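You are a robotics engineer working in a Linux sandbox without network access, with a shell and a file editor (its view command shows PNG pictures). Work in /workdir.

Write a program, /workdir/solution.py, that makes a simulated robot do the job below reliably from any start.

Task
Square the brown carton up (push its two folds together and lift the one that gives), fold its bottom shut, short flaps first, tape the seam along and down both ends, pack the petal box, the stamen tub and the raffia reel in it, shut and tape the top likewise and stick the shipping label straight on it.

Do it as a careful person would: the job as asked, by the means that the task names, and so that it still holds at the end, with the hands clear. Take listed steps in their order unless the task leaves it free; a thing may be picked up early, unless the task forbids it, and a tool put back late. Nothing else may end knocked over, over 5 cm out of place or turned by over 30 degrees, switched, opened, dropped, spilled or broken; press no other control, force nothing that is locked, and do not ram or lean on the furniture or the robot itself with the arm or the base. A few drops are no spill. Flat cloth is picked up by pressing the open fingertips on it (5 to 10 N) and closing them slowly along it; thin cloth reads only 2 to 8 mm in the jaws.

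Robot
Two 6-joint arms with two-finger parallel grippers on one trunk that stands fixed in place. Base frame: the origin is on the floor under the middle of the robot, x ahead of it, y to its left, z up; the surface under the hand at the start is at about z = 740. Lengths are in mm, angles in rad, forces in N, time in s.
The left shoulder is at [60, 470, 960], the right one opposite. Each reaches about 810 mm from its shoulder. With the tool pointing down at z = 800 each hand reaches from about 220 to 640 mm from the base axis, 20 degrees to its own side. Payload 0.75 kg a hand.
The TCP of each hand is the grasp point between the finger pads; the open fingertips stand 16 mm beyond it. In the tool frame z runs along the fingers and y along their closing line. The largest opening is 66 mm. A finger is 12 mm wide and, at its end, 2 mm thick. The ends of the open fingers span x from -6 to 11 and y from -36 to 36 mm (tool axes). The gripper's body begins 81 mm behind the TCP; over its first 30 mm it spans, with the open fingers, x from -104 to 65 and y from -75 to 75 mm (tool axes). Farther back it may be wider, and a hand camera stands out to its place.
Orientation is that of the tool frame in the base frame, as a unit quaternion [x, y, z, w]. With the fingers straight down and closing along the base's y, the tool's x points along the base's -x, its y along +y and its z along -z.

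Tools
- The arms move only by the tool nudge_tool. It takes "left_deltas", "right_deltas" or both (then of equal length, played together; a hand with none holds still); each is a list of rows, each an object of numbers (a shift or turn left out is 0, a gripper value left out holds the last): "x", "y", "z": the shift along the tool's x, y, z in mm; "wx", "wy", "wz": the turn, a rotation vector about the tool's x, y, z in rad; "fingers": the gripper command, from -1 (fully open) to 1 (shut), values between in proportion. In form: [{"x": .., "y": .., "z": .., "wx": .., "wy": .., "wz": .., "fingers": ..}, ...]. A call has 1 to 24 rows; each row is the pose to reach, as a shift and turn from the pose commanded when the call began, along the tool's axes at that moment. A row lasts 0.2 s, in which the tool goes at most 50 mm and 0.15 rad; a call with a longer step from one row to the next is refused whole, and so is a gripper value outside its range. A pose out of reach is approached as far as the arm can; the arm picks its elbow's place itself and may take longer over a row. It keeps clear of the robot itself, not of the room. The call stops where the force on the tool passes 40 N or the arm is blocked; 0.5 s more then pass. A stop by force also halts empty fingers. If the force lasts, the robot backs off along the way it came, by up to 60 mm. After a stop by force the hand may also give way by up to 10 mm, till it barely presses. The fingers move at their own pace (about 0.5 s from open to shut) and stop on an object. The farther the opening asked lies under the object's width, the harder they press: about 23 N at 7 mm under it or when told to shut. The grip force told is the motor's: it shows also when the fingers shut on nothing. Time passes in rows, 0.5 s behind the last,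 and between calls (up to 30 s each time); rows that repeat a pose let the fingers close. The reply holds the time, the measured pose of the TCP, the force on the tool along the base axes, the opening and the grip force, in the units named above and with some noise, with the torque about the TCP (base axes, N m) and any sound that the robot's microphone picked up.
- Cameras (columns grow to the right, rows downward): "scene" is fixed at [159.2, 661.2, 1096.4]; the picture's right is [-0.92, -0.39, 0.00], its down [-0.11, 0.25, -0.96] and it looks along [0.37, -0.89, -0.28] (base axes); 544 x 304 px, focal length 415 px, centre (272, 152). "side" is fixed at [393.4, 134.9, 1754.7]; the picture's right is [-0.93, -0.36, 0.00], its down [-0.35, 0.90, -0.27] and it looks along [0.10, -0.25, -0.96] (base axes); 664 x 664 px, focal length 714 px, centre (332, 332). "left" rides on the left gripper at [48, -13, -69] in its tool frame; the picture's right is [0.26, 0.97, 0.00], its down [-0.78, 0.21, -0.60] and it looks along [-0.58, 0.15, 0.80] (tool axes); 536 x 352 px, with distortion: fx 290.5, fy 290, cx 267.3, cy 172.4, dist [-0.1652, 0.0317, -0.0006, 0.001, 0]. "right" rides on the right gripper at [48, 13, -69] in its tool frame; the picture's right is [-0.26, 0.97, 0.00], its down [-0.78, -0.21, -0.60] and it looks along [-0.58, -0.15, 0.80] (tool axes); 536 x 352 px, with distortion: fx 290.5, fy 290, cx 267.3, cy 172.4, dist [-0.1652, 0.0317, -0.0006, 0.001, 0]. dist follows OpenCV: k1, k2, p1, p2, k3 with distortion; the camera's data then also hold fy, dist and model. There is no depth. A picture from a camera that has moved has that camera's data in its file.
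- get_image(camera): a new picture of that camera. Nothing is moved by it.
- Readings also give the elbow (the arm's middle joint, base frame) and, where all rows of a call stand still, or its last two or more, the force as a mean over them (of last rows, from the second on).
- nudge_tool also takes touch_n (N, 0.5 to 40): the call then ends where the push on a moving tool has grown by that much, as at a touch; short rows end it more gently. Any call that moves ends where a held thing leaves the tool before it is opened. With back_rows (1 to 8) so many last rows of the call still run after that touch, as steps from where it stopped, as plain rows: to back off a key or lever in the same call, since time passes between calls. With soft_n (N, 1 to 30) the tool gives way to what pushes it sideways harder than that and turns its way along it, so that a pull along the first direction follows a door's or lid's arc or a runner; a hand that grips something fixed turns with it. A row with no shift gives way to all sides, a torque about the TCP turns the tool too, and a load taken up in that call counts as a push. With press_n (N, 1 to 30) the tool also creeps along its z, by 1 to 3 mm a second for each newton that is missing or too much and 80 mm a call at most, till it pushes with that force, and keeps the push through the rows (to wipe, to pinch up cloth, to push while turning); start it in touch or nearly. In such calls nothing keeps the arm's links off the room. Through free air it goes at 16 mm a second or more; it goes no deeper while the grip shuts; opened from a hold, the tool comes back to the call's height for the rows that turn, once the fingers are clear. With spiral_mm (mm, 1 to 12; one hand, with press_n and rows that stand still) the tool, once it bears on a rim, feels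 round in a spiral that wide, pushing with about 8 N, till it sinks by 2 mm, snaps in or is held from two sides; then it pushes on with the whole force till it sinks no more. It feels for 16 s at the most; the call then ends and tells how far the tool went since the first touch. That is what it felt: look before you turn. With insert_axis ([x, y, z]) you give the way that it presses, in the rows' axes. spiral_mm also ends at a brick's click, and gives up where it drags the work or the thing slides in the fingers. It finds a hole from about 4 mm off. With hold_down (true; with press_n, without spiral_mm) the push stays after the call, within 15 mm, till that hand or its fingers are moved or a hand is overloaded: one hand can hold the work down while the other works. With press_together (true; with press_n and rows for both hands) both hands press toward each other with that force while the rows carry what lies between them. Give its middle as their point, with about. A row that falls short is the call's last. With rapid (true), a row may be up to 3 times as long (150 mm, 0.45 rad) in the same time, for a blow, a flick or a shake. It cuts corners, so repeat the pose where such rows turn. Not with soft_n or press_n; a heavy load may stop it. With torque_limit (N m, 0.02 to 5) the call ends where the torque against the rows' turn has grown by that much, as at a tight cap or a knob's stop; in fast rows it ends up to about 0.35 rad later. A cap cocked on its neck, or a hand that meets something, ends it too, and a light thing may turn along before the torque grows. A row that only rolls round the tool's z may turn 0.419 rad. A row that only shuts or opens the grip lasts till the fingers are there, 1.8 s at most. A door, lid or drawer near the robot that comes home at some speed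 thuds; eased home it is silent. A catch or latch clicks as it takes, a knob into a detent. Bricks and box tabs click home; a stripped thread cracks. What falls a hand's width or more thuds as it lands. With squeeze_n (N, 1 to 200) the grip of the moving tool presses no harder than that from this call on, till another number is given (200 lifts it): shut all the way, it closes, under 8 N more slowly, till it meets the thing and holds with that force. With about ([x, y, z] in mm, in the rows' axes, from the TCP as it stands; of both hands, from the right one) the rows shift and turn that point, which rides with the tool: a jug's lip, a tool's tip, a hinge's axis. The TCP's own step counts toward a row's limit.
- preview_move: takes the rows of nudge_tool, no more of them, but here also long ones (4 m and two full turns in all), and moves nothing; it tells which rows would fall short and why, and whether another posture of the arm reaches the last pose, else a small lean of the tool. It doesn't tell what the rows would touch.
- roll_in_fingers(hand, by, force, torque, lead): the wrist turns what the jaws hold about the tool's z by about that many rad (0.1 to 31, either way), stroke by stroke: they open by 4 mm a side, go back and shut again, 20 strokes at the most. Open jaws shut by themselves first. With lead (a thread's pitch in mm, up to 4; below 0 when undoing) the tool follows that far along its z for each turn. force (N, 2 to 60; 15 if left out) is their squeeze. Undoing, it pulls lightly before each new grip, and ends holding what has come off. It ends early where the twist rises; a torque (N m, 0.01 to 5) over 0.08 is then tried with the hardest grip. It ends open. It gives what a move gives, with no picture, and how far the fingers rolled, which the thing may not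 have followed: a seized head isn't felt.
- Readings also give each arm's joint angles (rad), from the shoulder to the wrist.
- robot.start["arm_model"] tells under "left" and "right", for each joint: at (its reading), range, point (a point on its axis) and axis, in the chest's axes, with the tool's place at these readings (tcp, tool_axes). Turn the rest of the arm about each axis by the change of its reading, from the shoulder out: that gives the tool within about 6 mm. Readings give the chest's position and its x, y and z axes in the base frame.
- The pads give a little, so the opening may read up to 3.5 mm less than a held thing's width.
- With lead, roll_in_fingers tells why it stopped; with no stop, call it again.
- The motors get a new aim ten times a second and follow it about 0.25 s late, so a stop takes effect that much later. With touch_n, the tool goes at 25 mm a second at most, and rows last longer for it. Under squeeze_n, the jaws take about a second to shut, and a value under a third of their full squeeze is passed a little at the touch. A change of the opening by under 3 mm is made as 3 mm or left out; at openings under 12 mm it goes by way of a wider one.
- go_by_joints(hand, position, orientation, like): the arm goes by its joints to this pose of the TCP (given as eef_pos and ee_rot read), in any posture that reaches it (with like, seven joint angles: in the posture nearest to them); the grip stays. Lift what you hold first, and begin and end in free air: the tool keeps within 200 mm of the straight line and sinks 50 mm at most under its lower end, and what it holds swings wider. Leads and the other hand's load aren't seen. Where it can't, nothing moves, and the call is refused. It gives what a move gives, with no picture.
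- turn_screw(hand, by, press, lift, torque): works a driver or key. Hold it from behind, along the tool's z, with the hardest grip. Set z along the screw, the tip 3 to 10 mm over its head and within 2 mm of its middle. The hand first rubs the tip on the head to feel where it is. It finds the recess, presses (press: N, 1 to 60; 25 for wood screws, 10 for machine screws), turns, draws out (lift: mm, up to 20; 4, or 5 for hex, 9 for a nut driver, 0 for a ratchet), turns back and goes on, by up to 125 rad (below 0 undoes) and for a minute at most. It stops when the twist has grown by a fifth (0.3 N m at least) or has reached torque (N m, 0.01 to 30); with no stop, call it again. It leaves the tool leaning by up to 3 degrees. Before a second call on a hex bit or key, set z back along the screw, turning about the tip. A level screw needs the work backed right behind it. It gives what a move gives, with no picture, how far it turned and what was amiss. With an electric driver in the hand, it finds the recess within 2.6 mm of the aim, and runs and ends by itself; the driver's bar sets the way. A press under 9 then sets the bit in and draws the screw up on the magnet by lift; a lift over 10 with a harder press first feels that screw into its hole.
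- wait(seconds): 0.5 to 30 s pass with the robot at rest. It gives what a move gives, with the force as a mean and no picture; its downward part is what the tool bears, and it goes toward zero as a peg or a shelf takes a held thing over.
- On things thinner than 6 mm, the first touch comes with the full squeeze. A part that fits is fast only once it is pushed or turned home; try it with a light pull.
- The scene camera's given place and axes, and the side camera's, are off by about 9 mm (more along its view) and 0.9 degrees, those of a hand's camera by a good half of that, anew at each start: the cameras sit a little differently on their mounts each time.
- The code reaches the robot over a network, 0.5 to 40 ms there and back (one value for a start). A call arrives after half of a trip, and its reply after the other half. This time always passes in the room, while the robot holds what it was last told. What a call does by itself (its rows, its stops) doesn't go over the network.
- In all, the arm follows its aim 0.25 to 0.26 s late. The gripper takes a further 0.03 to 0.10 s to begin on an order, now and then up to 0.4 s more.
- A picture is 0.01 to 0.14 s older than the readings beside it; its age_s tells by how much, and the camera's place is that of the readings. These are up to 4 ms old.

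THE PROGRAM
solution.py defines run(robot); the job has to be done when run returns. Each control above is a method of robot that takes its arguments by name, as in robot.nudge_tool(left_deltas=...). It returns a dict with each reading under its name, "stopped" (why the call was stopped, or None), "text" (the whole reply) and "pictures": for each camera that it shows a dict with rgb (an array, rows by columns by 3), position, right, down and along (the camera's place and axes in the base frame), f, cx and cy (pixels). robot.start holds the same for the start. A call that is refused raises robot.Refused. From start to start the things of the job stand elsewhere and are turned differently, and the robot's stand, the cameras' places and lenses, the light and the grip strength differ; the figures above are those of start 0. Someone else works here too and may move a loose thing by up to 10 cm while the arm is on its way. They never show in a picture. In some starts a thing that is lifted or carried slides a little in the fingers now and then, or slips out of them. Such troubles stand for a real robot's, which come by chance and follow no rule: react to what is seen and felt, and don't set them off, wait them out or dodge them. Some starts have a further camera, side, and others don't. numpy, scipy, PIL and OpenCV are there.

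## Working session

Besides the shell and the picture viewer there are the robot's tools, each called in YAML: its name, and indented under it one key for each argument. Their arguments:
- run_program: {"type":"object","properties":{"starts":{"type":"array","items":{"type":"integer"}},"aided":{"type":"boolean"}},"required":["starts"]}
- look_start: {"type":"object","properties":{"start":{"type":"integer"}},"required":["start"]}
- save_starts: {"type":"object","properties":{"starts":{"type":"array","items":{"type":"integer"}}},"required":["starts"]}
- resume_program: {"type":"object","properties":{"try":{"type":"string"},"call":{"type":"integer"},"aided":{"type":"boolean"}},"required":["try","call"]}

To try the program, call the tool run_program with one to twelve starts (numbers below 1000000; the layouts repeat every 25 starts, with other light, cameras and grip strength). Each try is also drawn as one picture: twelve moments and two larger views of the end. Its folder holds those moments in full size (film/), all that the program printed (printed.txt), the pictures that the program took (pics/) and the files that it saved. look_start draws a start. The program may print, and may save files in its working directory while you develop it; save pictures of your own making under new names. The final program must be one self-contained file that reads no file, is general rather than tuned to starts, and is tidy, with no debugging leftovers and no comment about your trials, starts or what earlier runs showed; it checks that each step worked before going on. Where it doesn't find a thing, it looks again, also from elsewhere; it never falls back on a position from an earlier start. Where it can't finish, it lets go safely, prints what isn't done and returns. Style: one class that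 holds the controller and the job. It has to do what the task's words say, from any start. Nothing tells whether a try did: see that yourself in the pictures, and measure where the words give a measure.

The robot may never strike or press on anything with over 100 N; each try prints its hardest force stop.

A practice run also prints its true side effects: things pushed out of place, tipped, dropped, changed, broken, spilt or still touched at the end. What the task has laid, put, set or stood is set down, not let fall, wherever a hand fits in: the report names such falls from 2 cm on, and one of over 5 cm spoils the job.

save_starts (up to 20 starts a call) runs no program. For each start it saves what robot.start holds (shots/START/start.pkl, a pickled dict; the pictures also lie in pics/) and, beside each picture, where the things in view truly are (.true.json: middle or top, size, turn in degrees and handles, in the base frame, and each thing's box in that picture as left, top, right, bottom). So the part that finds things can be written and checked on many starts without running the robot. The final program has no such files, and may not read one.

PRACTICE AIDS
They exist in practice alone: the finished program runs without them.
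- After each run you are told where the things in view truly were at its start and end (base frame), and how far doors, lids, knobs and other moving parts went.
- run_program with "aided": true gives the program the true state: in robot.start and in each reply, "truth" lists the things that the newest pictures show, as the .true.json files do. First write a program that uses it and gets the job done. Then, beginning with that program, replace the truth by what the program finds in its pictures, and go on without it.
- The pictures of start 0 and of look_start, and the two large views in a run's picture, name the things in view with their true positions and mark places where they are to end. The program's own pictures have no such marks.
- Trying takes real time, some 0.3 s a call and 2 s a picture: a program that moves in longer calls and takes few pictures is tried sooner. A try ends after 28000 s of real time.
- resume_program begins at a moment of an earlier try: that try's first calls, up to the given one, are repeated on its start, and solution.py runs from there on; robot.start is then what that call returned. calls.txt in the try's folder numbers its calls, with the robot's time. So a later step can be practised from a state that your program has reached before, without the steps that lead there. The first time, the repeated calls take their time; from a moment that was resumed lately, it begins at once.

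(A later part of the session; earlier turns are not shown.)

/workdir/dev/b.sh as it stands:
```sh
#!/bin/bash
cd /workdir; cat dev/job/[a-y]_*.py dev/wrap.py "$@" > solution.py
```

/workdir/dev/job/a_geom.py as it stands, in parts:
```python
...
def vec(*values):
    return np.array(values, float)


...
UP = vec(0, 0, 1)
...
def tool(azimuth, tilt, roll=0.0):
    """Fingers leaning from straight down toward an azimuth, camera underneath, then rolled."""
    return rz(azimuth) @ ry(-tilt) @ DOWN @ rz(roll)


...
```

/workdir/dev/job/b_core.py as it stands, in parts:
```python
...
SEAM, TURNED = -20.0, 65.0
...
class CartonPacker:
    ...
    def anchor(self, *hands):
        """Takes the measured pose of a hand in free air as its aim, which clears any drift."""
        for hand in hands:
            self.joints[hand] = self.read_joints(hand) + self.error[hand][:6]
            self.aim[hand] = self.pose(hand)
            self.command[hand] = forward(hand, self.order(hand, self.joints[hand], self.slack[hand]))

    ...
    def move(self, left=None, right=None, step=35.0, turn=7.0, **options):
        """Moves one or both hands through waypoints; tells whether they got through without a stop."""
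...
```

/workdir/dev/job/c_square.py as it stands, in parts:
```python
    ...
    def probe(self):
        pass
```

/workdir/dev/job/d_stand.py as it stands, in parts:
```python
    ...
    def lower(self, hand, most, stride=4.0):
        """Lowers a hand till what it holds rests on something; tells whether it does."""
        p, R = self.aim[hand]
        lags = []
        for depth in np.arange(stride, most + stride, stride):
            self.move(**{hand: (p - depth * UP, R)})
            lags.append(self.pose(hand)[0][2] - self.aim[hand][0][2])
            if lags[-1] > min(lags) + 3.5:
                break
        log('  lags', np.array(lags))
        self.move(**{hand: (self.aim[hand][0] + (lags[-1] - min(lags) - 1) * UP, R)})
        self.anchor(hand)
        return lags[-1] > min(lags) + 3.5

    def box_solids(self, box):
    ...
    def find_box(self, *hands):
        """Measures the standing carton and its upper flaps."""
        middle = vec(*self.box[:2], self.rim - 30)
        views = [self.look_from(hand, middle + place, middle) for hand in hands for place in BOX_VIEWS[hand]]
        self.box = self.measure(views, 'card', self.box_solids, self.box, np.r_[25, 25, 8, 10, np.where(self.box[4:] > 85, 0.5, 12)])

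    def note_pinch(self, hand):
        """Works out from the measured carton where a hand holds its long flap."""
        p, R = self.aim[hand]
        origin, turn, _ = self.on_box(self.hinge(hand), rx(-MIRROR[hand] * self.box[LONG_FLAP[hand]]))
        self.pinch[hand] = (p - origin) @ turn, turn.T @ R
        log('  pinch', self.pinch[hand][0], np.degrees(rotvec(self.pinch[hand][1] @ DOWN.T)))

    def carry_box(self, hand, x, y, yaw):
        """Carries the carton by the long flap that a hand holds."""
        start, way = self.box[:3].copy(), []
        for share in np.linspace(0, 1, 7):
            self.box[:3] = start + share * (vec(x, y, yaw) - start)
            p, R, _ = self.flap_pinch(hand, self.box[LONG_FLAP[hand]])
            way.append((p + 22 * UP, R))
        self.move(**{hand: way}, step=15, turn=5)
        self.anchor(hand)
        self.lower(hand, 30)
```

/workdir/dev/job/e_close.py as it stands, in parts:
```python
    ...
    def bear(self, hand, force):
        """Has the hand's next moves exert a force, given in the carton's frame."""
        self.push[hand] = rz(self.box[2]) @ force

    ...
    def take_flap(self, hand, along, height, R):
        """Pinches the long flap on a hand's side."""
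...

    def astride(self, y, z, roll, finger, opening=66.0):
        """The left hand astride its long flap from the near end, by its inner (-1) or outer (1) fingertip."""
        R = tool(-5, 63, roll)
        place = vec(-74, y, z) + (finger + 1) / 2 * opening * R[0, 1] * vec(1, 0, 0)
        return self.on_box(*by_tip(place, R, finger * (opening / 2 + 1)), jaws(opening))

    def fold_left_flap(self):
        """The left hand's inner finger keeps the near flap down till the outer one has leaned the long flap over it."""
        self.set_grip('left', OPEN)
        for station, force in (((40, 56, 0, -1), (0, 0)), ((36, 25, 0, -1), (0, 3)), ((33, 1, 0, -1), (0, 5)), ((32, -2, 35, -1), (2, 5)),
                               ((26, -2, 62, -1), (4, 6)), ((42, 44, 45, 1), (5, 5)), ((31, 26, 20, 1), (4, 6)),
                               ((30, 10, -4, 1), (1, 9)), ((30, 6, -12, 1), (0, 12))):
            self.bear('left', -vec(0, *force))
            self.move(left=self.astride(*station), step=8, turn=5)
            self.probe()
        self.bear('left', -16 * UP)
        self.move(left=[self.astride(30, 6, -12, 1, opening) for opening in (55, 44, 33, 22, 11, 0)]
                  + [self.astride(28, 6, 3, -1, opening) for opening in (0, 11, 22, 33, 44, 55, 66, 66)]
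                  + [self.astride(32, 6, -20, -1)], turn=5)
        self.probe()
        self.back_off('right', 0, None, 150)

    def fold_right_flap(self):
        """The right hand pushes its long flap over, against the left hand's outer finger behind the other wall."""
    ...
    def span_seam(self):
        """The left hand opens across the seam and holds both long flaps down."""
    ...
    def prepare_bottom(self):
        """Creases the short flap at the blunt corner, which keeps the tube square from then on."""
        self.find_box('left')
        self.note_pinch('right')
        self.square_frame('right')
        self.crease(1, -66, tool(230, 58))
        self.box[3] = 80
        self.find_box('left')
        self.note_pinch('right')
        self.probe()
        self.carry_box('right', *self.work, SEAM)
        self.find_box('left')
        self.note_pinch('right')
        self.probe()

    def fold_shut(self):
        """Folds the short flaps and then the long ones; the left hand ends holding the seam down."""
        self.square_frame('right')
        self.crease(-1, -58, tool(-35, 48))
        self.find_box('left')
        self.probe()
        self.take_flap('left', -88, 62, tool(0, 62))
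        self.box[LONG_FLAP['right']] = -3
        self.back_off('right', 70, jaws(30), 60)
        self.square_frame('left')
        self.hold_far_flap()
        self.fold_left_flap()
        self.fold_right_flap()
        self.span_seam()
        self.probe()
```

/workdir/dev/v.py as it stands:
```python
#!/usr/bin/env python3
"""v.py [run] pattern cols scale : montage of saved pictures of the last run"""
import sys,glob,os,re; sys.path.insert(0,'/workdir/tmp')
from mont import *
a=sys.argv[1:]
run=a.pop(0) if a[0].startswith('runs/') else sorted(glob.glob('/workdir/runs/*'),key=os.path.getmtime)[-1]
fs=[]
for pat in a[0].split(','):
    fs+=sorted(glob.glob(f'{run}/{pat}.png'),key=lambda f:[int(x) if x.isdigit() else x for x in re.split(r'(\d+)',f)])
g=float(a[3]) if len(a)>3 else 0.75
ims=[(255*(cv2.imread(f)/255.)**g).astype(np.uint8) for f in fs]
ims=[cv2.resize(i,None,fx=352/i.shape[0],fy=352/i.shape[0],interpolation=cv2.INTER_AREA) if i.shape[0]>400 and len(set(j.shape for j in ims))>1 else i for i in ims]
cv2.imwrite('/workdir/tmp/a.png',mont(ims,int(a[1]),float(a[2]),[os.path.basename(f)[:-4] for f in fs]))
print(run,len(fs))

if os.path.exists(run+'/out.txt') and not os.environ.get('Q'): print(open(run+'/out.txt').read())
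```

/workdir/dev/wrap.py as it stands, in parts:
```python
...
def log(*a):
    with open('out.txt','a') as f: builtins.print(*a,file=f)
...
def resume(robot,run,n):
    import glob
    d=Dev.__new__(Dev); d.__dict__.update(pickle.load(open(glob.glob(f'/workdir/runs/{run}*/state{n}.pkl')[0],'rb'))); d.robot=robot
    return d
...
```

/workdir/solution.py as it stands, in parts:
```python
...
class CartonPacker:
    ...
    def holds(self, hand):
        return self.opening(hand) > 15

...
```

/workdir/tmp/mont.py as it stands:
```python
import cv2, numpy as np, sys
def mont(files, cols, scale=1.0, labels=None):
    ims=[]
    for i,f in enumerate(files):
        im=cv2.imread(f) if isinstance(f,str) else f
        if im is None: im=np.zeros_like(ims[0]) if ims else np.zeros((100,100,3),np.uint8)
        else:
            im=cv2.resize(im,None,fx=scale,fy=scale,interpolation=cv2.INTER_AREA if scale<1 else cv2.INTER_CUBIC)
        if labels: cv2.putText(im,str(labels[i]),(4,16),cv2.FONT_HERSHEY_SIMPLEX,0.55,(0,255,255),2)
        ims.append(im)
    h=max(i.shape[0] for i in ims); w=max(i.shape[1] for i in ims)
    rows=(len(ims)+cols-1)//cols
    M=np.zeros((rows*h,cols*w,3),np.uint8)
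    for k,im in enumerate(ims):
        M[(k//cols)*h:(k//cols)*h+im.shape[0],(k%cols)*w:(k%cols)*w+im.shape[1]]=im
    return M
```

View /workdir/tmp/a.png

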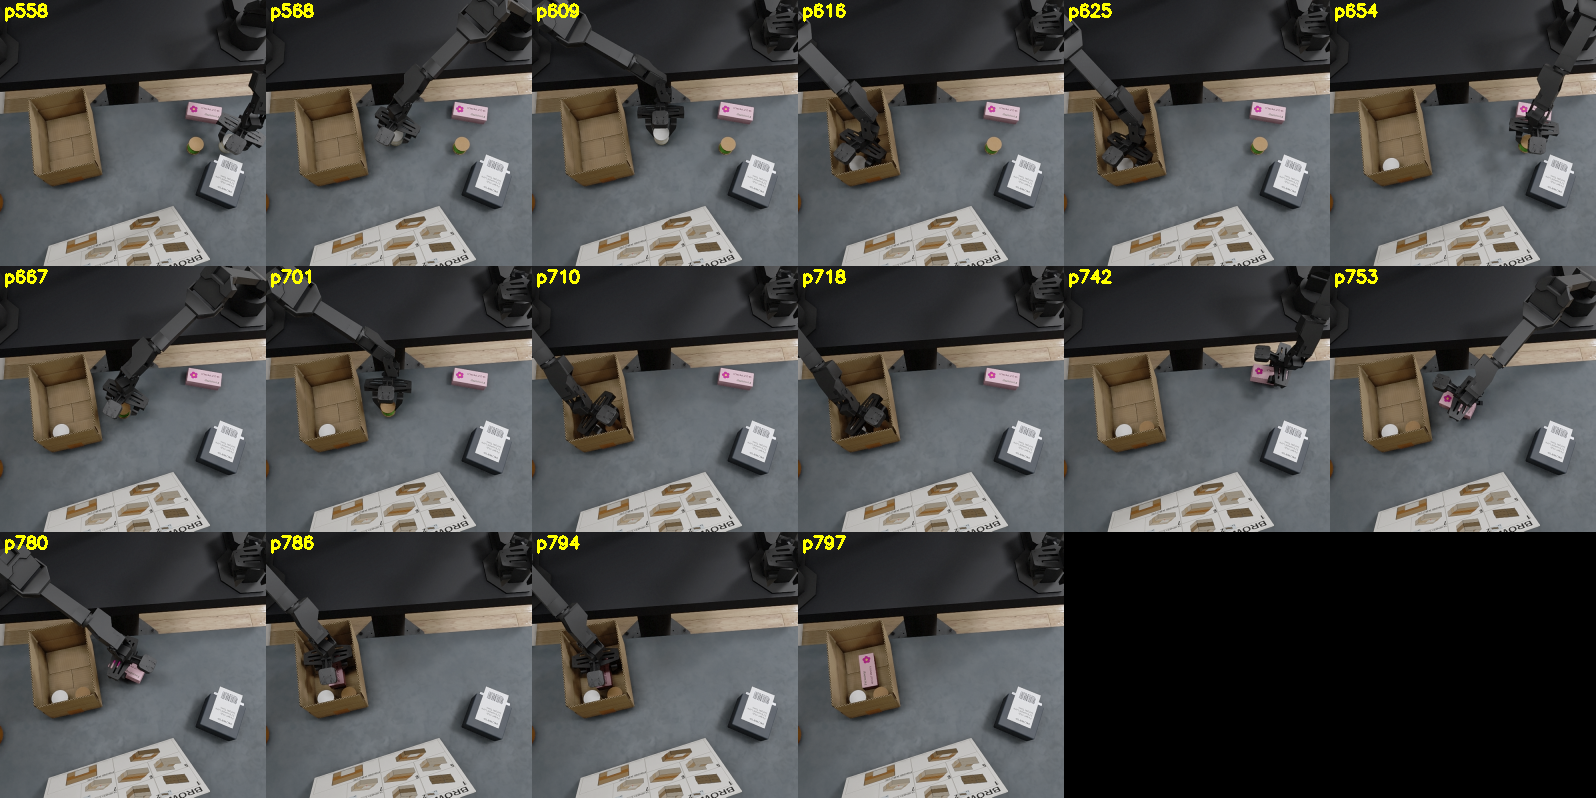

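```bash
cd /workdir
python3 - <<'E'
import re
p='/workdir/dev/job/d_stand.py'; s=open(p).read()
s=s.replace('''    def carry_box(self, hand, x, y, yaw):
        """Carries the carton by the long flap that a hand holds."""''','''    def carry_box(self, hand, x, y, yaw, lift):
        """Carries or slides the carton by the long flap that a hand holds."""''')
s=s.replace("way.append((p + 22 * UP, R))","way.append((p + lift * UP, R))").replace('''        self.anchor(hand)
        self.lower(hand, 30)''','''        self.anchor(hand)
        if lift:
            self.lower(hand, 30)''')
open(p,'w').write(s)
p='/workdir/dev/job/e_close.py'; s=open(p).read()
s=s.replace("self.carry_box('right', *self.work, SEAM)","self.carry_box('right', *self.work, SEAM, 22)")
s=s.replace('''    def fold_shut(self):''','''    def prepare_top(self):
        """Slides the packed carton back to where both hands can work on it."""
        self.find_box('right')
        self.take_flap('right', 10, 58, tool(0, 15))
        self.carry_box('right', *self.work, SEAM, 0)
        self.find_box('left')
        self.note_pinch('right')
        self.probe()

    def fold_shut(self):''')
open(p,'w').write(s)
E
cat > dev/f7.py <<'E'
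def main(robot):
    d=resume(robot,'102_start9',798); d.box[4:]=0; log(d.work,d.box)
    d.prepare_top(); d.fold_shut()
E
bash dev/b.sh dev/f7.py; python3 dev/mock.py 102 798
```

```text
mock ok
```

resume_program:
  try: "102_start9"
  call: 798
  aided: true

```text
start 9: the program ran to its end; ended at 976 s after 115 calls; force stops 8, the hardest at 43 N; side effects: carton back is still touched; carton right top is still touched; picture: runs/103_start9/film.png
truly, at the start (base frame, mm): brown carton middle [433.0, -36.0, 742.0], turned -104.0 degrees; petal box middle [319.0, 286.0, 760.0], turned -106.0 degrees; brown carton inside top [390.0, -25.0, 828.0], turned -104.0 degrees; stamen tub middle [453.0, 343.0, 769.0], turned -90.0 degrees; raffia reel middle [442.0, 235.0, 765.0], turned -84.0 degrees; shipping label middle [560.0, 308.0, 815.0], turned -118.0 degrees; brown carton left bottom flap middle [354.0, 19.0, 749.0], turned to 0.0 degrees (shut 90.0, open 0.0); brown carton front bottom flap middle [342.0, -14.0, 742.0], turned to 0.0 degrees (shut 90.0, open 0.0); brown carton left wall middle [441.0, -2.0, 749.0], turned to 2.0 degrees (shut 90.0, open 0.0); brown carton back bottom flap middle [302.0, -179.0, 752.0], turned to 0.0 degrees (shut 90.0, open 0.0); brown carton back wall middle [393.0, -201.0, 752.0], turned to 178.0 degrees (shut 90.0, open 0.0); brown carton left top flap middle [529.0, -23.0, 749.0], turned to 0.0 degrees (shut 90.0, open 0.0); brown carton front top flap middle [524.0, -58.0, 742.0], turned to 0.0 degrees (shut 90.0, open 0.0); brown carton back top flap middle [484.0, -223.0, 752.0], turned to 0.0 degrees (shut 90.0, open 0.0); label feeder middle [583.0, 296.0, 777.0], turned -118.0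 degrees; carton leaflet middle [776.0, -47.0, 873.0], turned -77.0 degrees
truly, at the end (base frame, mm): brown carton middle [394.0, -264.0, 792.0], turned 177.0 degrees; petal box middle [387.0, -170.0, 767.0], turned 179.0 degrees; brown carton inside top [399.0, -178.0, 748.0], turned 177.0 degrees; shipping label middle [560.0, 308.0, 815.0], turned -118.0 degrees; brown carton right top flap middle [322.0, -175.0, 827.0], turned to 106.0 degrees (shut 90.0, open 0.0); brown carton back top flap middle [411.0, -90.0, 886.0], turned to -1.3 degrees (shut 90.0, open 0.0); brown carton back wall middle [411.0, -91.0, 792.0], turned to 87.9 degrees (shut 90.0, open 0.0); brown carton right wall middle [281.0, -171.0, 792.0], turned to 92.1 degrees (shut 90.0, open 0.0); brown carton right bottom flap middle [324.0, -175.0, 745.0], turned to 89.7 degrees (shut 90.0, open 0.0); brown carton back bottom flap middle [408.0, -135.0, 742.0], turned to 90.0 degrees (shut 90.0, open 0.0); brown carton front bottom flap middle [397.0, -221.0, 742.0], turned to 90.0 degrees (shut 90.0, open 0.0); brown carton left top flap middle [487.0, -181.0, 861.0], turned to 59.5 degrees (shut 90.0, open 0.0); brown carton front top flap middle [394.0, -264.0, 886.0], turned to -0.1 degrees (shut 90.0, open 0.0); brown carton left wall middle [524.0, -185.0, 792.0], turned to 92.1 degrees (shut 90.0, open 0.0); carton leaflet middle [776.0, -47.0, 873.0], turned -77.0 degrees
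truly, parts that move: brown carton left bottom flap turns from 90 (shut) to 0 (open) degrees: 0 at the start, 0 to 89.9 on the way, 89.7 at the end; brown carton front bottom flap turns from 90 (shut) to 0 (open) degrees: 0 at the start, 0 to 90.1 on the way, 90 at the end; brown carton left wall turns from 90 (shut) to 0 (open) degrees: 2 at the start, 2 to 92.2 on the way, 92.1 at the end; brown carton back bottom flap turns from 90 (shut) to 0 (open) degrees: 0 at the start, 0 to 90.1 on the way, 90 at the end; brown carton back wall turns from 90 (shut) to 0 (open) degrees: 178 at the start, 87.8 to 178 on the way, 87.9 at the end; brown carton left top flap turns from 90 (shut) to 0 (open) degrees: 0 at the start, 0 to 101.6 on the way, 59.5 at the end; brown carton front top flap turns from 90 (shut) to 0 (open) degrees: 0 at the start, -5 to 8.9 on the way, -0.1 at the end; brown carton back top flap turns from 90 (shut) to 0 (open) degrees: 0 at the start, -6.4 to 26.8 on the way, -1.3 at the end
```

```bash
cd /workdir; python3 dev/v.py 'p*' 8 0.3 | cut -c1-170
```

```text
/workdir/runs/103_start9 33
[ 420. -140.] [ 406.6 -188.8    6.2   91.5    0.     0.     0.     0. ]
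  seen card [ 405.6 -189.4    6.    91.3   -4.9    1.4    1.7   -0. ] [ 0.7  0.7  0.5  0.5  2.8  0.8  0.6 12. ] 78 56
  seen card [ 421.1 -144.2  -19.3   92.    -2.9    1.2    0.4    1. ] [0.4 0.4 0.3 0.3 0.7 0.7 1.  0.5] 146 26
  pinch [ 8.1 -0.  58.1] [  2.2 -14.9  -0.4]
[817] l p=437,110,1036 e=1,1,-1 F=10,-8,3 r p=402,-231,901 e=0,2,-1 F=-4,-4,-2 w=2.6 w 88 B 90 90 90 90 T -4 0 0 0 (394,-230,793 161 90)
[823] l p=291,-151,920 e=3,1,2 F=-4,11,0 r p=401,-237,900 e=0,-2,-1 F=4,2,-2 w=2.6 w 88 B 90 90 90 90 T -5 0 0 7 (394,-232,792 160 89)
[825] l p=303,-159,916 e=-2,-1,2 F=-6,11,0 r p=404,-235,901 e=2,-2,0 F=-3,-7,-2 w=2.6 w 88 B 90 90 90 90 T -4 0 0 16 (396,-234,793 159 90)
[827] l p=318,-163,907 e=-2,0,2 F=-7,10,2 r p=407,-230,901 e=3,-3,0 F=-1,-7,-2 w=2.6 w 88 B 90 90 90 90 T 0 0 0 31 (397,-233,793 159 90)
[829] l p=332,-167,895 e=-1,1,2 F=-7,10,4 r p=406,-230,901 e=3,-3,-1 F=0,-7,-2 w=2.6 w 88 B 90 ? 90 90 T 0 0 0 48 (397,-233,793 159 90)
[831] l p=340,-169,881 e=4,0,6 F=-4,7,5 r p=405,-228,901 e=1,-1,-1 F=-1,-4,-2 w=2.6 w 88 B 90 90 90 90 T 0 0 0 66 (396,-231,793 159 90)
[833] l p=343,-168,863 e=6,1,4 F=1,3,6 r p=404,-226,901 e=0,1,0 F=-2,-4,-2 w=2.6 w 88 B 90 90 ? 90 T 0 0 0 86 (394,-229,793 159 90)
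[835] l p=343,-168,844 e=4,1,1 F=0,3,6 r p=404,-226,901 e=0,1,0 F=-2,-4,0 w=2.6 w 88 B 90 90 ? 90 T 0 0 0 105 (394,-229,793 159 90)
  seen card [ 424.3 -143.3  -20.8   92.4    1.8    2.1    0.6   49.2] [ 0.3  0.4  0.3  0.3  0.7  0.8  0.9 11.3] 132 23
[844] l p=441,105,1041 e=0,1,4 F=2,-2,4 r p=404,-226,901 e=0,1,-1 F=-2,-2,1 w=2.6 w 88 B 90 ? 90 90 T 1 0 0 53 (395,-228,793 159 90)
[858] l p=374,-21,905 e=2,3,0 F=0,-3,-2 w=2.6 r p=515,-219,915 e=0,-1,-6 F=12,1,-1 w 88 B ? 90 90 90 T 0 -4 16 53 (388,-224,793 157 90)
[860] l p=371,-24,906 e=0,3,1 F=-5,10,2 w=2.9 r p=503,-208,917 e=1,-2,-1 F=-5,-7,0 w 88 B ? 90 90 90 T 0 -1 22 53 (386,-223,793 157 90)
[862] l p=368,-29,906 e=-1,3,1 F=-5,12,4 w=2.6 r p=492,-196,911 e=1,-2,0 F=-3,-8,1 w 88 B 90 90 90 90 T 0 1 35 53 (386,-226,792 158 90)
[864] l p=368,-30,907 e=0,3,2 F=-5,11,3 w=2.6 r p=481,-184,900 e=1,-1,0 F=-5,-9,2 w 88 B 90 90 90 90 T 0 1 50 53 (386,-226,792 158 90)
[866] l p=368,-30,906 e=0,3,1 F=-4,10,2 w=2.6 r p=476,-177,885 e=-1,1,1 F=-8,-9,3 w 88 B 90 90 ? 90 T 0 1 66 53 (386,-226,792 158 90)
[868] l p=368,-30,906 e=0,3,1 F=-4,8,2 w=2.6 r p=472,-174,868 e=-4,3,-1 F=1,1,6 w 88 B 90 90 ? 90 T 0 1 82 53 (387,-226,792 158 90)
[870] l p=368,-31,907 e=0,2,2 F=-4,11,3 w=2.6 r p=472,-175,853 e=-3,2,-1 F=2,0,6 w 88 B 90 90 ? 90 T 0 1 96 53 (387,-227,792 158 90)
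[873] l p=370,-37,904 e=2,4,-2 F=2,-8,-3 r p=473,-175,853 e=-3,2,-1 F=2,0,5 w 88 B 90 90 ? 90 T 0 1 96 53 (387,-227,792 158 90)
[875] l p=368,-41,874 e=2,5,-1 F=0,7,4 r p=472,-175,853 e=-3,2,-1 F=2,1,4 w 88 B 90 90 ? 90 T 0 1 97 69 (387,-227,792 158 90)
[877] l p=365,-46,852 e=0,2,1 F=-2,6,6 r p=472,-175,851 e=-3,2,-3 F=1,0,5 w 88 B 90 90 ? 90 T 0 1 97 97 (387,-227,792 158 90)
[879] l p=368,-60,867 e=-2,-1,2 F=0,1,6 r p=472,-175,851 e=-3,2,-3 F=0,0,4 w 88 B 90 90 ? 90 T 0 8 98 97 (387,-227,792 158 90)
[881] l p=370,-74,878 e=3,3,3 F=0,11,8 r p=472,-175,850 e=-3,2,-4 F=0,-2,3 w 88 B 90 90 ? 90 T 0 27 98 92 (385,-230,792 156 90)
[883] l p=356,-97,879 e=-1,-1,6 F=0,12,7 r p=471,-176,849 e=-4,1,-6 F=-1,-2,4 w 88 B 90 ? ? 90 T 0 20 99 88 (393,-255,792 165 90)
[885] l p=345,-112,869 e=0,1,2 F=0,11,6 w=66.1 r p=471,-176,849 e=-4,1,-6 F=-1,-2,3 w 88 B ? 90 ? 90 T 0 13 99 88 (400,-269,793 172 90)
[887] l p=341,-110,856 e=2,4,-6 F=0,0,4 r p=471,-176,849 e=-4,1,-6 F=-1,-1,4 w 88 B ? 90 ? 90 T 0 10 99 88 (400,-269,793 172 90)
[889] l p=337,-106,849 e=-1,7,-14 F=2,-7,2 r p=471,-176,849 e=-4,1,-6 F=0,-2,4 w 88 B ? 90 ? 90 T 0 10 99 94 (400,-269,793 172 90)
[891] l p=356,-43,832 e=-3,6,-14 F=2,-5,6 r p=469,-173,848 e=-7,4,-6 F=-2,1,4 w 88 B 90 90 ? 90 T 0 -6 102 105 (373,-262,793 163 90)
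  TEXT 895 ['stopped in row 3 (right hand): the force on the tool passed its limit at 43 N (the readings are from after the stop); the commanded pose is now the me']
[895] r p=344,-244,948 e=0,0,0 F=-2,-2,4 
  TEXT 897 ['stopped in row 2 (right hand): the force on the tool passed its limit at 42 N (the readings are from after the stop); the commanded pose is now the me']
[897] r p=344,-243,949 e=0,0,0 F=-4,-3,5 
  TEXT 899 ['stopped in row 3 (right hand): the force on the tool passed its limit at 40 N (the readings are from after the stop); the commanded pose is now the me']
[899] r p=349,-239,947 e=0,0,0 F=4,3,-1 
[900] l p=358,-39,829 e=-1,10,-18 F=0,1,1 r p=349,-239,947 e=0,0,0 F=4,3,-1 w 88 B 90 90 ? 90 T 1 -0 60 109 (385,-247,793 165 90)
  TEXT 901 ['stopped in row 9 (right hand): the force on the tool passed its limit at 40 N (the readings are from after the stop); the commanded pose is now the me']
[901] r p=371,-190,945 e=0,0,0 F=3,4,2 
[902] l p=363,-36,828 e=3,13,-18 F=0,3,3 r p=371,-190,945 e=0,0,0 F=3,4,2 w 88 B 90 90 ? 90 T 2 -0 60 109 (409,-196,792 170 90)
  TEXT 903 ['stopped in row 6 (right hand): the force on the tool passed its limit at 40 N (the readings are from after the stop); the commanded pose is now the me']
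[903] r p=380,-183,946 e=0,0,0 F=0,0,2 
[904] l p=368,-31,828 e=9,18,-19 F=0,3,4 r p=380,-183,946 e=0,0,0 F=0,0,2 w 89 B 90 90 ? 90 T 4 -0 60 109 (418,-190,792 172 90)
  TEXT 905 ['stopped in row 6 (right hand): the force on the tool passed its limit at 41 N (the readings are from after the stop); the commanded pose is now the me']
[905] r p=383,-181,945 e=0,0,0 F=-2,-1,2 
[906] l p=370,-29,827 e=11,20,-19 F=0,3,2 r p=383,-181,945 e=0,0,0 F=-2,-1,2 w 89 B 90 90 ? 90 T 4 -0 60 109 (422,-187,792 173 90)
  TEXT 907 ['stopped in row 6 (right hand): the force on the tool passed its limit at 42 N (the readings are from after the stop); the commanded pose is now the me']
[907] r p=387,-178,945 e=0,0,0 F=1,0,3 
[908] l p=373,-26,828 e=13,22,-18 F=0,2,3 r p=387,-178,945 e=0,0,0 F=1,0,3 w 90 B 90 90 90 90 T 4 -0 60 110 (426,-184,792 174 90)
  TEXT 909 ['stopped in row 21 (left hand): the force on the tool passed its limit at 40 N (the readings are from after the stop); the commanded pose is now the me']
[909] l p=400,-56,846 e=0,0,0 F=0,0,0 w=62.9 
[910] l p=400,-56,846 e=0,0,0 F=0,0,0 w=62.9 r p=399,-194,948 e=12,-16,4 F=2,-4,1 w 92 B 90 90 90 90 T 8 -1 60 99 (438,-211,798 173 92)
[913] l p=340,-105,843 e=-1,5,-14 F=-2,9,6 r p=398,-191,1108 e=0,0,0 F=1,0,-4 w 92 B 90 90 ? 90 T -0 -1 60 106 (394,-264,792 177 90)
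```

View /workdir/tmp/a.png

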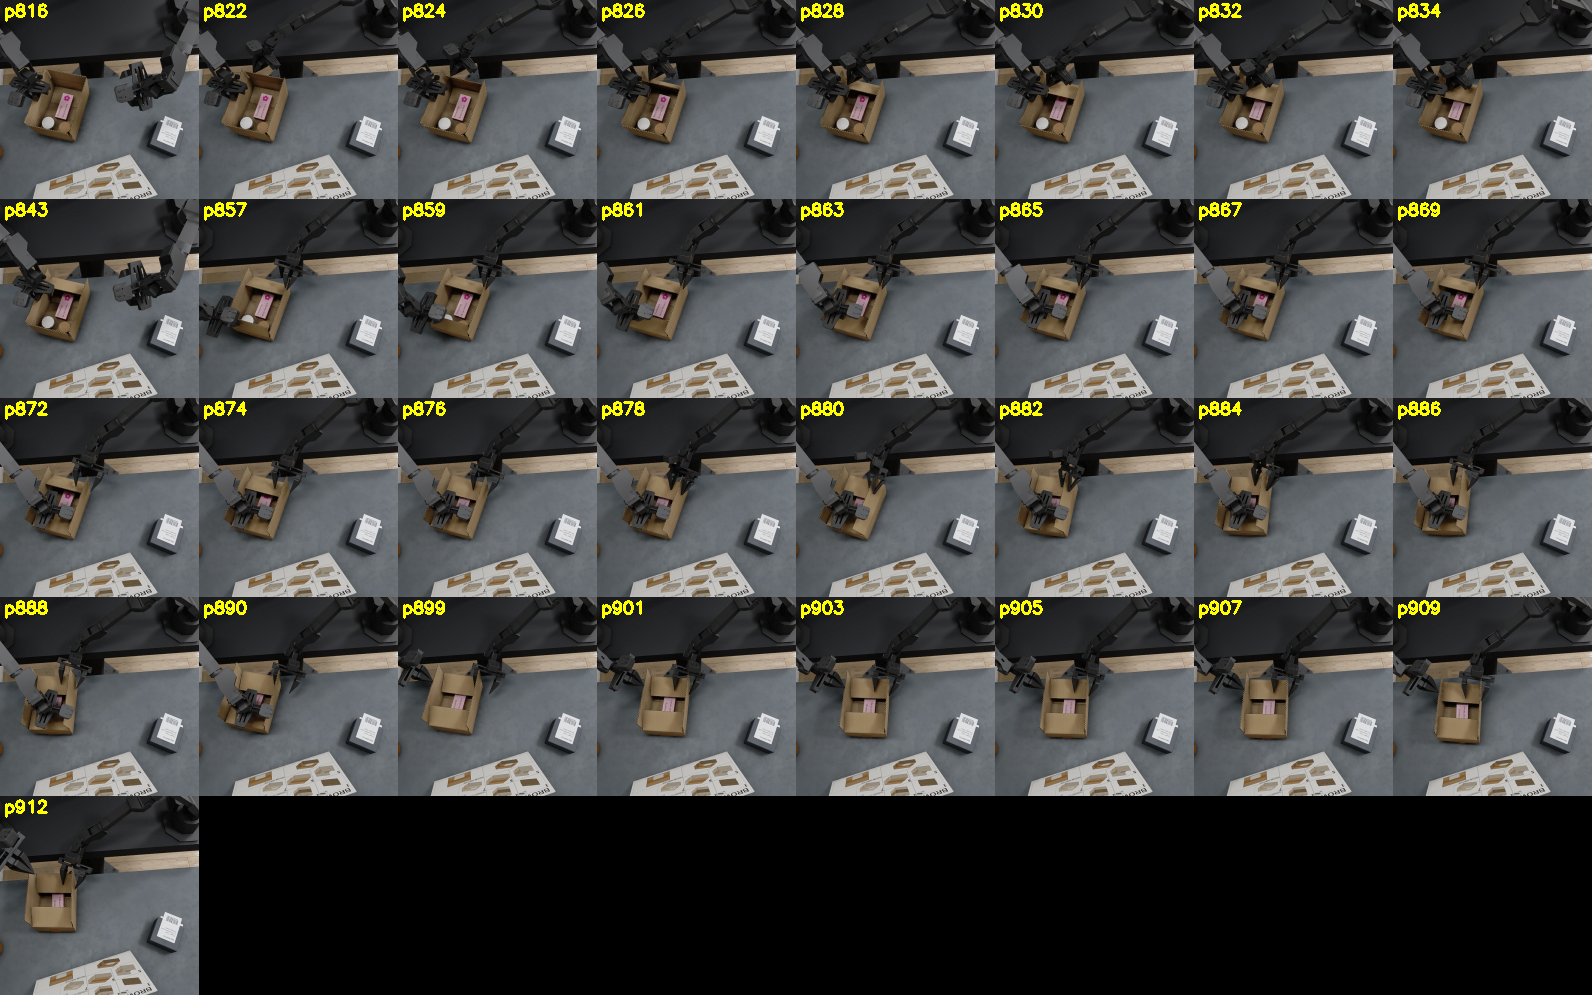

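```bash
cd /workdir; ls -d runs/06[4-9]* runs/07[0-4]*; for r in 069; do grep -v seen runs/${r}_start9/out.txt | cut -c1-150 | tail -28; done
```

```text
runs/064_start9
runs/065_start9
runs/066_start9
runs/067_start9
runs/068_start9
runs/069_start9
runs/070_start9
runs/071_start9
runs/072_start9
runs/073_start9
runs/074_start9
[270] l p=359,-67,944 e=1,2,2 F=1,-8,10 r p=482,-174,940 e=-1,0,2 F=0,-2,3 w 88 B 90 -6 94 90 T -1 2 -0 0 (448,-68,876 163 90)
[272] l p=354,-62,932 e=1,2,2 F=4,-3,11 r p=482,-173,939 e=-1,0,1 F=0,-1,4 w 88 B 90 -6 94 90 T -0 ? -0 0 (448,-68,876 163 90)
[274] l p=354,-62,932 e=1,2,2 F=2,-1,11 r p=480,-172,1093 e=0,0,0 F=-12,-8,-7 w 88 B 90 -6 90 90 T -0 2 -0 0 (448,-68,876 163 90)
[278] l p=354,-62,932 e=1,2,2 F=1,1,12 r p=337,-216,1004 e=-2,1,-1 F=-6,-6,-1 w 88 B 90 6 90 90 T -0 2 ? 0 (448,-67,876 163 90)
[280] l p=354,-62,932 e=1,3,2 F=0,5,14 r p=345,-194,992 e=-1,0,0 F=-5,-10,2 w 88 B 90 30 90 90 T 0 1 ? 0 (449,-67,876 163 90)
[282] l p=354,-61,931 e=1,3,1 F=0,2,13 r p=350,-176,975 e=0,2,5 F=-3,-7,7 w 88 B 90 56 90 90 T 0 1 ? 0 (449,-67,876 163 90)
[284] l p=354,-62,932 e=1,3,2 F=1,-2,12 w=66.1 r p=351,-169,955 e=0,4,2 F=5,2,11 w 88 B 90 83 90 90 T 0 1 -0 0 (448,-67,876 163 90)
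[286] l p=354,-62,932 e=1,3,2 F=2,0,10 w=65.8 r p=351,-169,949 e=-1,3,5 F=2,-1,17 w 88 B 90 90 90 90 T -0 ? -0 0 (448,-68,876 163 90)
```

```bash
cd /workdir; for r in 065 066 067 068; do echo $r; grep -v seen runs/${r}_start9/out.txt | cut -c1-150 | grep -n "" | tail -16 | head -12; done | tail -42
```

```text
21:[266] l p=368,-84,960 e=4,4,0 F=-1,8,5 r p=432,-240,1002 e=0,-2,2 F=-7,-8,1 w 91 B 33 13 84 94 T -1 1 ? 0 (435,-67,876 165 90)
22:[268] l p=371,-81,960 e=7,7,-1 F=-2,10,8 r p=444,-226,988 e=4,-10,0 F=-8,-14,3 w 91 B 34 20 84 95 T 1 -0 ? 0 (435,-59,876 171 90)
23:[270] l p=371,-81,960 e=7,7,0 F=1,5,6 w=66.1 r p=447,-203,973 e=2,-1,5 F=-6,-8,8 w 90 B 35 49 87 95 T 1 -0 ? 0 (436,-57,876 172 90)
24:[272] l p=370,-82,960 e=6,6,0 F=2,5,4 w=66.1 r p=448,-195,955 e=1,2,3 F=6,0,11 w 90 B 35 81 89 95 T 1 0 ? 0 (435,-58,876 172 90)
25:[274] l p=370,-82,959 e=6,6,-1 F=-1,10,7 r p=446,-195,947 e=0,1,4 F=0,-6,26 w 90 B 35 90 90 95 T 1 0 ? 0 (434,-59,876 171 90)
26:[276] l p=367,-81,966 e=6,5,-1 F=5,-7,0 w=66.1 r p=446,-194,948 e=-1,2,5 F=2,-2,24 w 90 B 27 90 90 90 T 1 -0 -0 0 (435,-58,876 172 90)
27:[278] l p=359,-88,968 e=7,5,3 F=1,11,4 r p=446,-194,948 e=-1,2,5 F=1,-2,23 w 90 B 26 90 90 90 T ? -0 -0 0 (435,-58,876 172 90)
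066
14:[252] l p=373,-42,958 e=2,2,-1 F=2,0,5 r p=480,-170,942 e=-3,3,4 F=0,0,6 w 88 B 1 -6 91 68 T 1 1 -0 0 (454,-62,876 160 90)
15:[254] l p=370,-45,935 e=-1,1,0 F=1,-1,6 r p=480,-170,942 e=-3,3,4 F=0,1,6 w 88 B 1 -6 91 97 T 1 1 -0 0 (454,-62,876 160 90)
16:[256] l p=373,-58,951 e=-3,-1,1 F=-4,10,5 w=66.1 r p=481,-171,942 e=-2,2,4 F=0,0,6 w 88 B 8 -6 92 96 T 1 1 -0 0 (455,-62,876 160 90)
17:[258] l p=373,-74,961 e=0,1,2 F=-2,11,5 r p=481,-173,941 e=-2,0,3 F=-1,-2,5 w 88 B 30 -6 92 94 T ? 2 -0 0 (455,-64,876 160 90)
18:[260] l p=364,-93,963 e=1,1,6 F=0,11,6 w=66.1 r p=482,-174,941 e=-1,-1,3 F=-2,-3,4 w 88 B 34 -6 92 87 T ? 2 -0 0 (448,-69,876 163 90)
19:[262] l p=362,-109,963 e=9,3,12 F=5,9,9 r p=482,-174,940 e=-1,-1,2 F=-2,-2,8 w 88 B 49 -6 92 85 T ? 3 -0 0 (448,-69,876 163 90)
20:[264] l p=351,-111,953 e=5,2,6 F=3,-1,9 r p=482,-174,940 e=-1,-1,2 F=0,-2,4 w 88 B 81 -6 93 89 T ? 3 -0 0 (448,-69,876 163 90)
21:[266] l p=347,-110,949 e=2,1,2 F=3,-8,10 r p=482,-174,940 e=-1,-1,2 F=0,-1,5 w 88 B 90 -6 93 90 T ? 3 -0 0 (448,-69,876 163 90)
22:[268] l p=356,-79,943 e=0,2,2 F=1,-7,11 r p=482,-174,940 e=-1,0,2 F=-1,-1,5 w 88 B 90 -6 93 90 T ? 2 -0 0 (448,-68,876 163 90)
23:[274] l p=356,-78,944 e=1,3,4 F=1,-4,9 r p=428,-230,1002 e=1,1,2 F=-6,-5,-1 w 88 B 90 -4 90 90 T 7 -0 ? 0 (454,-45,876 168 90)
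24:[276] l p=356,-78,944 e=1,4,3 F=1,-2,9 r p=435,-208,988 e=0,0,0 F=-6,-6,-1 w 88 B 90 -3 90 90 T 9 -0 ? 0 (455,-25,876 177 90)
25:[278] l p=356,-78,944 e=1,4,3 F=1,-3,8 r p=440,-195,966 e=-1,-1,-3 F=-6,-6,0 w 88 B 90 -3 90 90 T 10 -0 ? 0 (454,-11,875 -178 90)
067
1:[270] l p=356,-78,944 e=1,3,3 F=0,-8,18 r p=482,-174,940 e=-1,0,2 F=0,-1,4 w 88 B 90 -6 93 90 T ? 2 -0 0 (448,-68,876 163 90)
2:[272] l p=356,-77,944 e=1,4,3 F=0,-6,19 r p=481,-170,1096 e=0,0,0 F=-11,-8,-8 w 88 B 90 -6 90 90 T -0 2 -0 0 (448,-68,876 163 90)
3:[279] l p=356,-77,944 e=1,4,3 F=0,-3,19 r p=330,-243,999 e=-3,0,-5 F=1,-1,2 w 88 B 90 -6 90 90 T -0 2 ? 0 (449,-67,876 163 90)
4:[281] l p=356,-77,944 e=1,4,3 F=-1,-1,19 r p=337,-223,1000 e=-4,-1,-6 F=-6,-8,-1 w 88 B 90 -1 90 90 T 0 1 ? 0 (449,-67,876 163 90)
5:[283] l p=357,-76,943 e=2,5,3 F=0,-3,17 r p=339,-213,1000 e=-4,0,-5 F=-5,-5,-1 w 88 B 90 -1 90 90 T 6 -1 ? 0 (452,-57,876 163 90)
6:[285] l p=357,-76,943 e=2,5,2 F=1,-2,14 r p=343,-200,997 e=-4,1,-6 F=-5,-6,0 w 88 B 90 -1 90 90 T 14 -2 ? 0 (455,-45,874 163 89)
7:[287] l p=357,-76,943 e=2,5,2 F=0,-2,18 r p=352,-180,985 e=-4,-2,-5 F=-7,-11,1 w 88 B 90 12 90 90 T 17 -2 ? 0 (458,-37,872 163 88)
8:[289] l p=360,-73,944 e=5,8,3 F=-2,7,20 r p=362,-171,962 e=1,-8,-7 F=-4,-20,6 w 88 B 90 12 90 90 T 16 -2 ? 2 (460,-8,872 173 86)
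9:[291] l p=364,-70,940 e=9,11,-1 F=0,9,20 r p=363,-171,940 e=0,-12,-13 F=-2,-19,10 w 88 B 90 2 90 90 T 18 -2 ? 0 (463,0,872 174 89)
10:[293] l p=365,-68,940 e=10,13,-1 F=-2,11,20 r p=364,-170,939 e=1,-11,-5 F=-5,-22,24 w 88 B 90 2 90 90 T 18 -3 ? -0 (464,1,872 174 89)
068
1:[270] l p=357,-66,941 e=1,2,3 F=1,-8,10 r p=482,-173,940 e=-1,0,2 F=0,-1,4 w 88 B 90 -6 93 90 T -0 2 -0 0 (448,-68,876 163 90)
2:[272] l p=361,-70,953 e=-2,0,1 F=0,-2,9 r p=481,-172,939 e=-2,1,1 F=0,0,3 w 88 B 90 -6 94 90 T 1 ? -0 0 (449,-66,876 163 90)
3:[274] l p=362,-70,954 e=-1,0,2 F=-1,0,8 r p=480,-172,1093 e=0,0,0 F=-12,-8,-7 w 88 B 90 -6 90 90 T 1 1 -0 0 (449,-66,876 163 90)
4:[278] l p=362,-70,955 e=-1,0,3 F=-1,0,8 r p=330,-239,1007 e=-2,1,0 F=-5,-3,-2 w 88 B 90 -6 90 90 T 1 0 ? 0 (449,-66,876 163 90)
5:[280] l p=362,-70,955 e=-1,0,3 F=-1,0,6 r p=332,-228,1008 e=-2,2,1 F=-4,-4,-1 w 88 B 90 -6 90 90 T 1 0 ? 0 (449,-66,876 163 90)
6:[282] l p=362,-70,955 e=-1,0,3 F=-3,2,8 r p=336,-216,1005 e=-2,1,0 F=-7,-8,-1 w 88 B 90 3 90 90 T 1 0 ? 0 (449,-65,876 163 90)
7:[284] l p=365,-68,955 e=2,2,3 F=0,1,6 r p=343,-194,991 e=-2,-1,-1 F=-6,-8,0 w 88 B 90 10 90 90 T 11 -1 ? 0 (454,-49,875 163 89)
8:[286] l p=367,-66,952 e=4,4,0 F=1,1,5 r p=348,-178,967 e=-3,0,-3 F=-6,-8,1 w 88 B 63 5 89 88 T 5 -1 ? 0 (462,-26,876 162 90)
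9:[288] l p=367,-66,952 e=4,4,0 F=1,1,5 r p=348,-175,946 e=-4,-2,-7 F=0,-4,3 w 88 B 65 3 89 88 T 6 -1 ? 0 (464,-22,876 162 90)
10:[290] l p=367,-66,952 e=4,4,0 F=0,2,5 r p=348,-174,940 e=-4,-1,-4 F=0,-5,11 w 88 B 66 2 89 88 T 7 -2 ? 0 (464,-21,876 162 90)
```

```bash
cd /workdir; python3 - <<'E'
p='/workdir/dev/job/e_close.py'; s=open(p).read()
s=s.replace('''def astride(self, y, z, roll, finger, opening=66.0):''','''def astride(self, y, z, roll, finger, opening=66.0, x=-74.0):''').replace("place = vec(-74, y, z) + (finger","place = vec(x, y, z) + (finger")
a=s.index("        for station, force in (((40, 56"); b=s.index("        self.bear('left', -16 * UP)")
s=s[:a]+'''        for station, x, force in (((40, 56, 0, -1), -74, (0, 0)), ((36, 25, 0, -1), -80, (0, 3)), ((33, 1, 0, -1), -90, (0, 8)),
                                  ((32, -3, 35, -1), -92, (2, 16)), ((22, -4, 60, -1), -92, (4, 20)), ((8, -4, 55, -1), -92, (4, 20)),
                                  ((-6, -4, 47, -1), -92, (4, 20)), ((-20, -4, 36, -1), -92, (4, 20)), ((-32, -4, 22, -1), -90, (3, 18)),
                                  ((30, 10, 4, 1), -82, (1, 12)), ((30, 6, -12, 1), -74, (0, 12))):
            self.bear('left', -vec(0, *force))
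            self.move(left=self.astride(*station, x=x), step=8, turn=5)
            self.probe()
'''+s[b:]
open(p,'w').write(s)
E
cat > dev/f7.py <<'E'
def main(robot):
    d=resume(robot,'103_start9',870)
    d.fold_left_flap(); d.fold_right_flap(); d.span_seam(); d.probe()
E
bash dev/b.sh dev/f7.py; python3 dev/mock.py 103 870
```

```text
mock ok
```

resume_program:
  try: "103_start9"
  call: 870
  aided: true

```text
start 9: the program ran to its end; ended at 975 s after 47 calls; force stops 7, the hardest at 46 N; side effects: carton back is still touched; carton right top is still touched; picture: runs/104_start9/film.png
truly, at the start (base frame, mm): brown carton middle [433.0, -36.0, 742.0], turned -104.0 degrees; petal box middle [319.0, 286.0, 760.0], turned -106.0 degrees; brown carton inside top [390.0, -25.0, 828.0], turned -104.0 degrees; stamen tub middle [453.0, 343.0, 769.0], turned -90.0 degrees; raffia reel middle [442.0, 235.0, 765.0], turned -84.0 degrees; shipping label middle [560.0, 308.0, 815.0], turned -118.0 degrees; brown carton left bottom flap middle [354.0, 19.0, 749.0], turned to 0.0 degrees (shut 90.0, open 0.0); brown carton front bottom flap middle [342.0, -14.0, 742.0], turned to 0.0 degrees (shut 90.0, open 0.0); brown carton left wall middle [441.0, -2.0, 749.0], turned to 2.0 degrees (shut 90.0, open 0.0); brown carton back bottom flap middle [302.0, -179.0, 752.0], turned to 0.0 degrees (shut 90.0, open 0.0); brown carton back wall middle [393.0, -201.0, 752.0], turned to 178.0 degrees (shut 90.0, open 0.0); brown carton left top flap middle [529.0, -23.0, 749.0], turned to 0.0 degrees (shut 90.0, open 0.0); brown carton front top flap middle [524.0, -58.0, 742.0], turned to 0.0 degrees (shut 90.0, open 0.0); brown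 carton back top flap middle [484.0, -223.0, 752.0], turned to 0.0 degrees (shut 90.0, open 0.0); label feeder middle [583.0, 296.0, 777.0], turned -118.0 degrees; carton leaflet middle [776.0, -47.0, 873.0], turned -77.0 degrees
truly, at the end (base frame, mm): brown carton middle [386.0, -264.0, 792.0], turned 177.0 degrees; petal box middle [376.0, -168.0, 767.0], turned 177.0 degrees; brown carton inside top [391.0, -178.0, 748.0], turned 177.0 degrees; shipping label middle [560.0, 308.0, 815.0], turned -118.0 degrees; brown carton right top flap middle [314.0, -175.0, 827.0], turned to 105.6 degrees (shut 90.0, open 0.0); brown carton back top flap middle [403.0, -91.0, 886.0], turned to -0.7 degrees (shut 90.0, open 0.0); brown carton back wall middle [403.0, -91.0, 792.0], turned to 87.9 degrees (shut 90.0, open 0.0); brown carton right wall middle [273.0, -171.0, 792.0], turned to 92.1 degrees (shut 90.0, open 0.0); brown carton right bottom flap middle [316.0, -175.0, 745.0], turned to 89.7 degrees (shut 90.0, open 0.0); brown carton back bottom flap middle [400.0, -134.0, 742.0], turned to 90.0 degrees (shut 90.0, open 0.0); brown carton front bottom flap middle [389.0, -221.0, 742.0], turned to 90.0 degrees (shut 90.0, open 0.0); brown carton left top flap middle [479.0, -181.0, 861.0], turned to 59.0 degrees (shut 90.0, open 0.0); brown carton front top flap middle [386.0, -264.0, 886.0], turned to 0.1 degrees (shut 90.0, open 0.0); brown carton left wall middle [516.0, -185.0, 792.0], turned to 92.1 degrees (shut 90.0, open 0.0); carton leaflet middle [776.0, -47.0, 873.0], turned -77.0 degrees
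truly, parts that move: brown carton left bottom flap turns from 90 (shut) to 0 (open) degrees: 0 at the start, 0 to 89.8 on the way, 89.7 at the end; brown carton front bottom flap turns from 90 (shut) to 0 (open) degrees: 0 at the start, 0 to 90.1 on the way, 90 at the end; brown carton left wall turns from 90 (shut) to 0 (open) degrees: 2 at the start, 2 to 92.1 on the way, 92.1 at the end; brown carton back bottom flap turns from 90 (shut) to 0 (open) degrees: 0 at the start, 0 to 90 on the way, 90 at the end; brown carton back wall turns from 90 (shut) to 0 (open) degrees: 178 at the start, 87.8 to 178 on the way, 87.9 at the end; brown carton left top flap turns from 90 (shut) to 0 (open) degrees: 0 at the start, 0 to 101 on the way, 59 at the end; brown carton front top flap turns from 90 (shut) to 0 (open) degrees: 0 at the start, -5 to 7.3 on the way, 0.1 at the end; brown carton back top flap turns from 90 (shut) to 0 (open) degrees: 0 at the start, -5.8 to 31.1 on the way, -0.7 at the end
```

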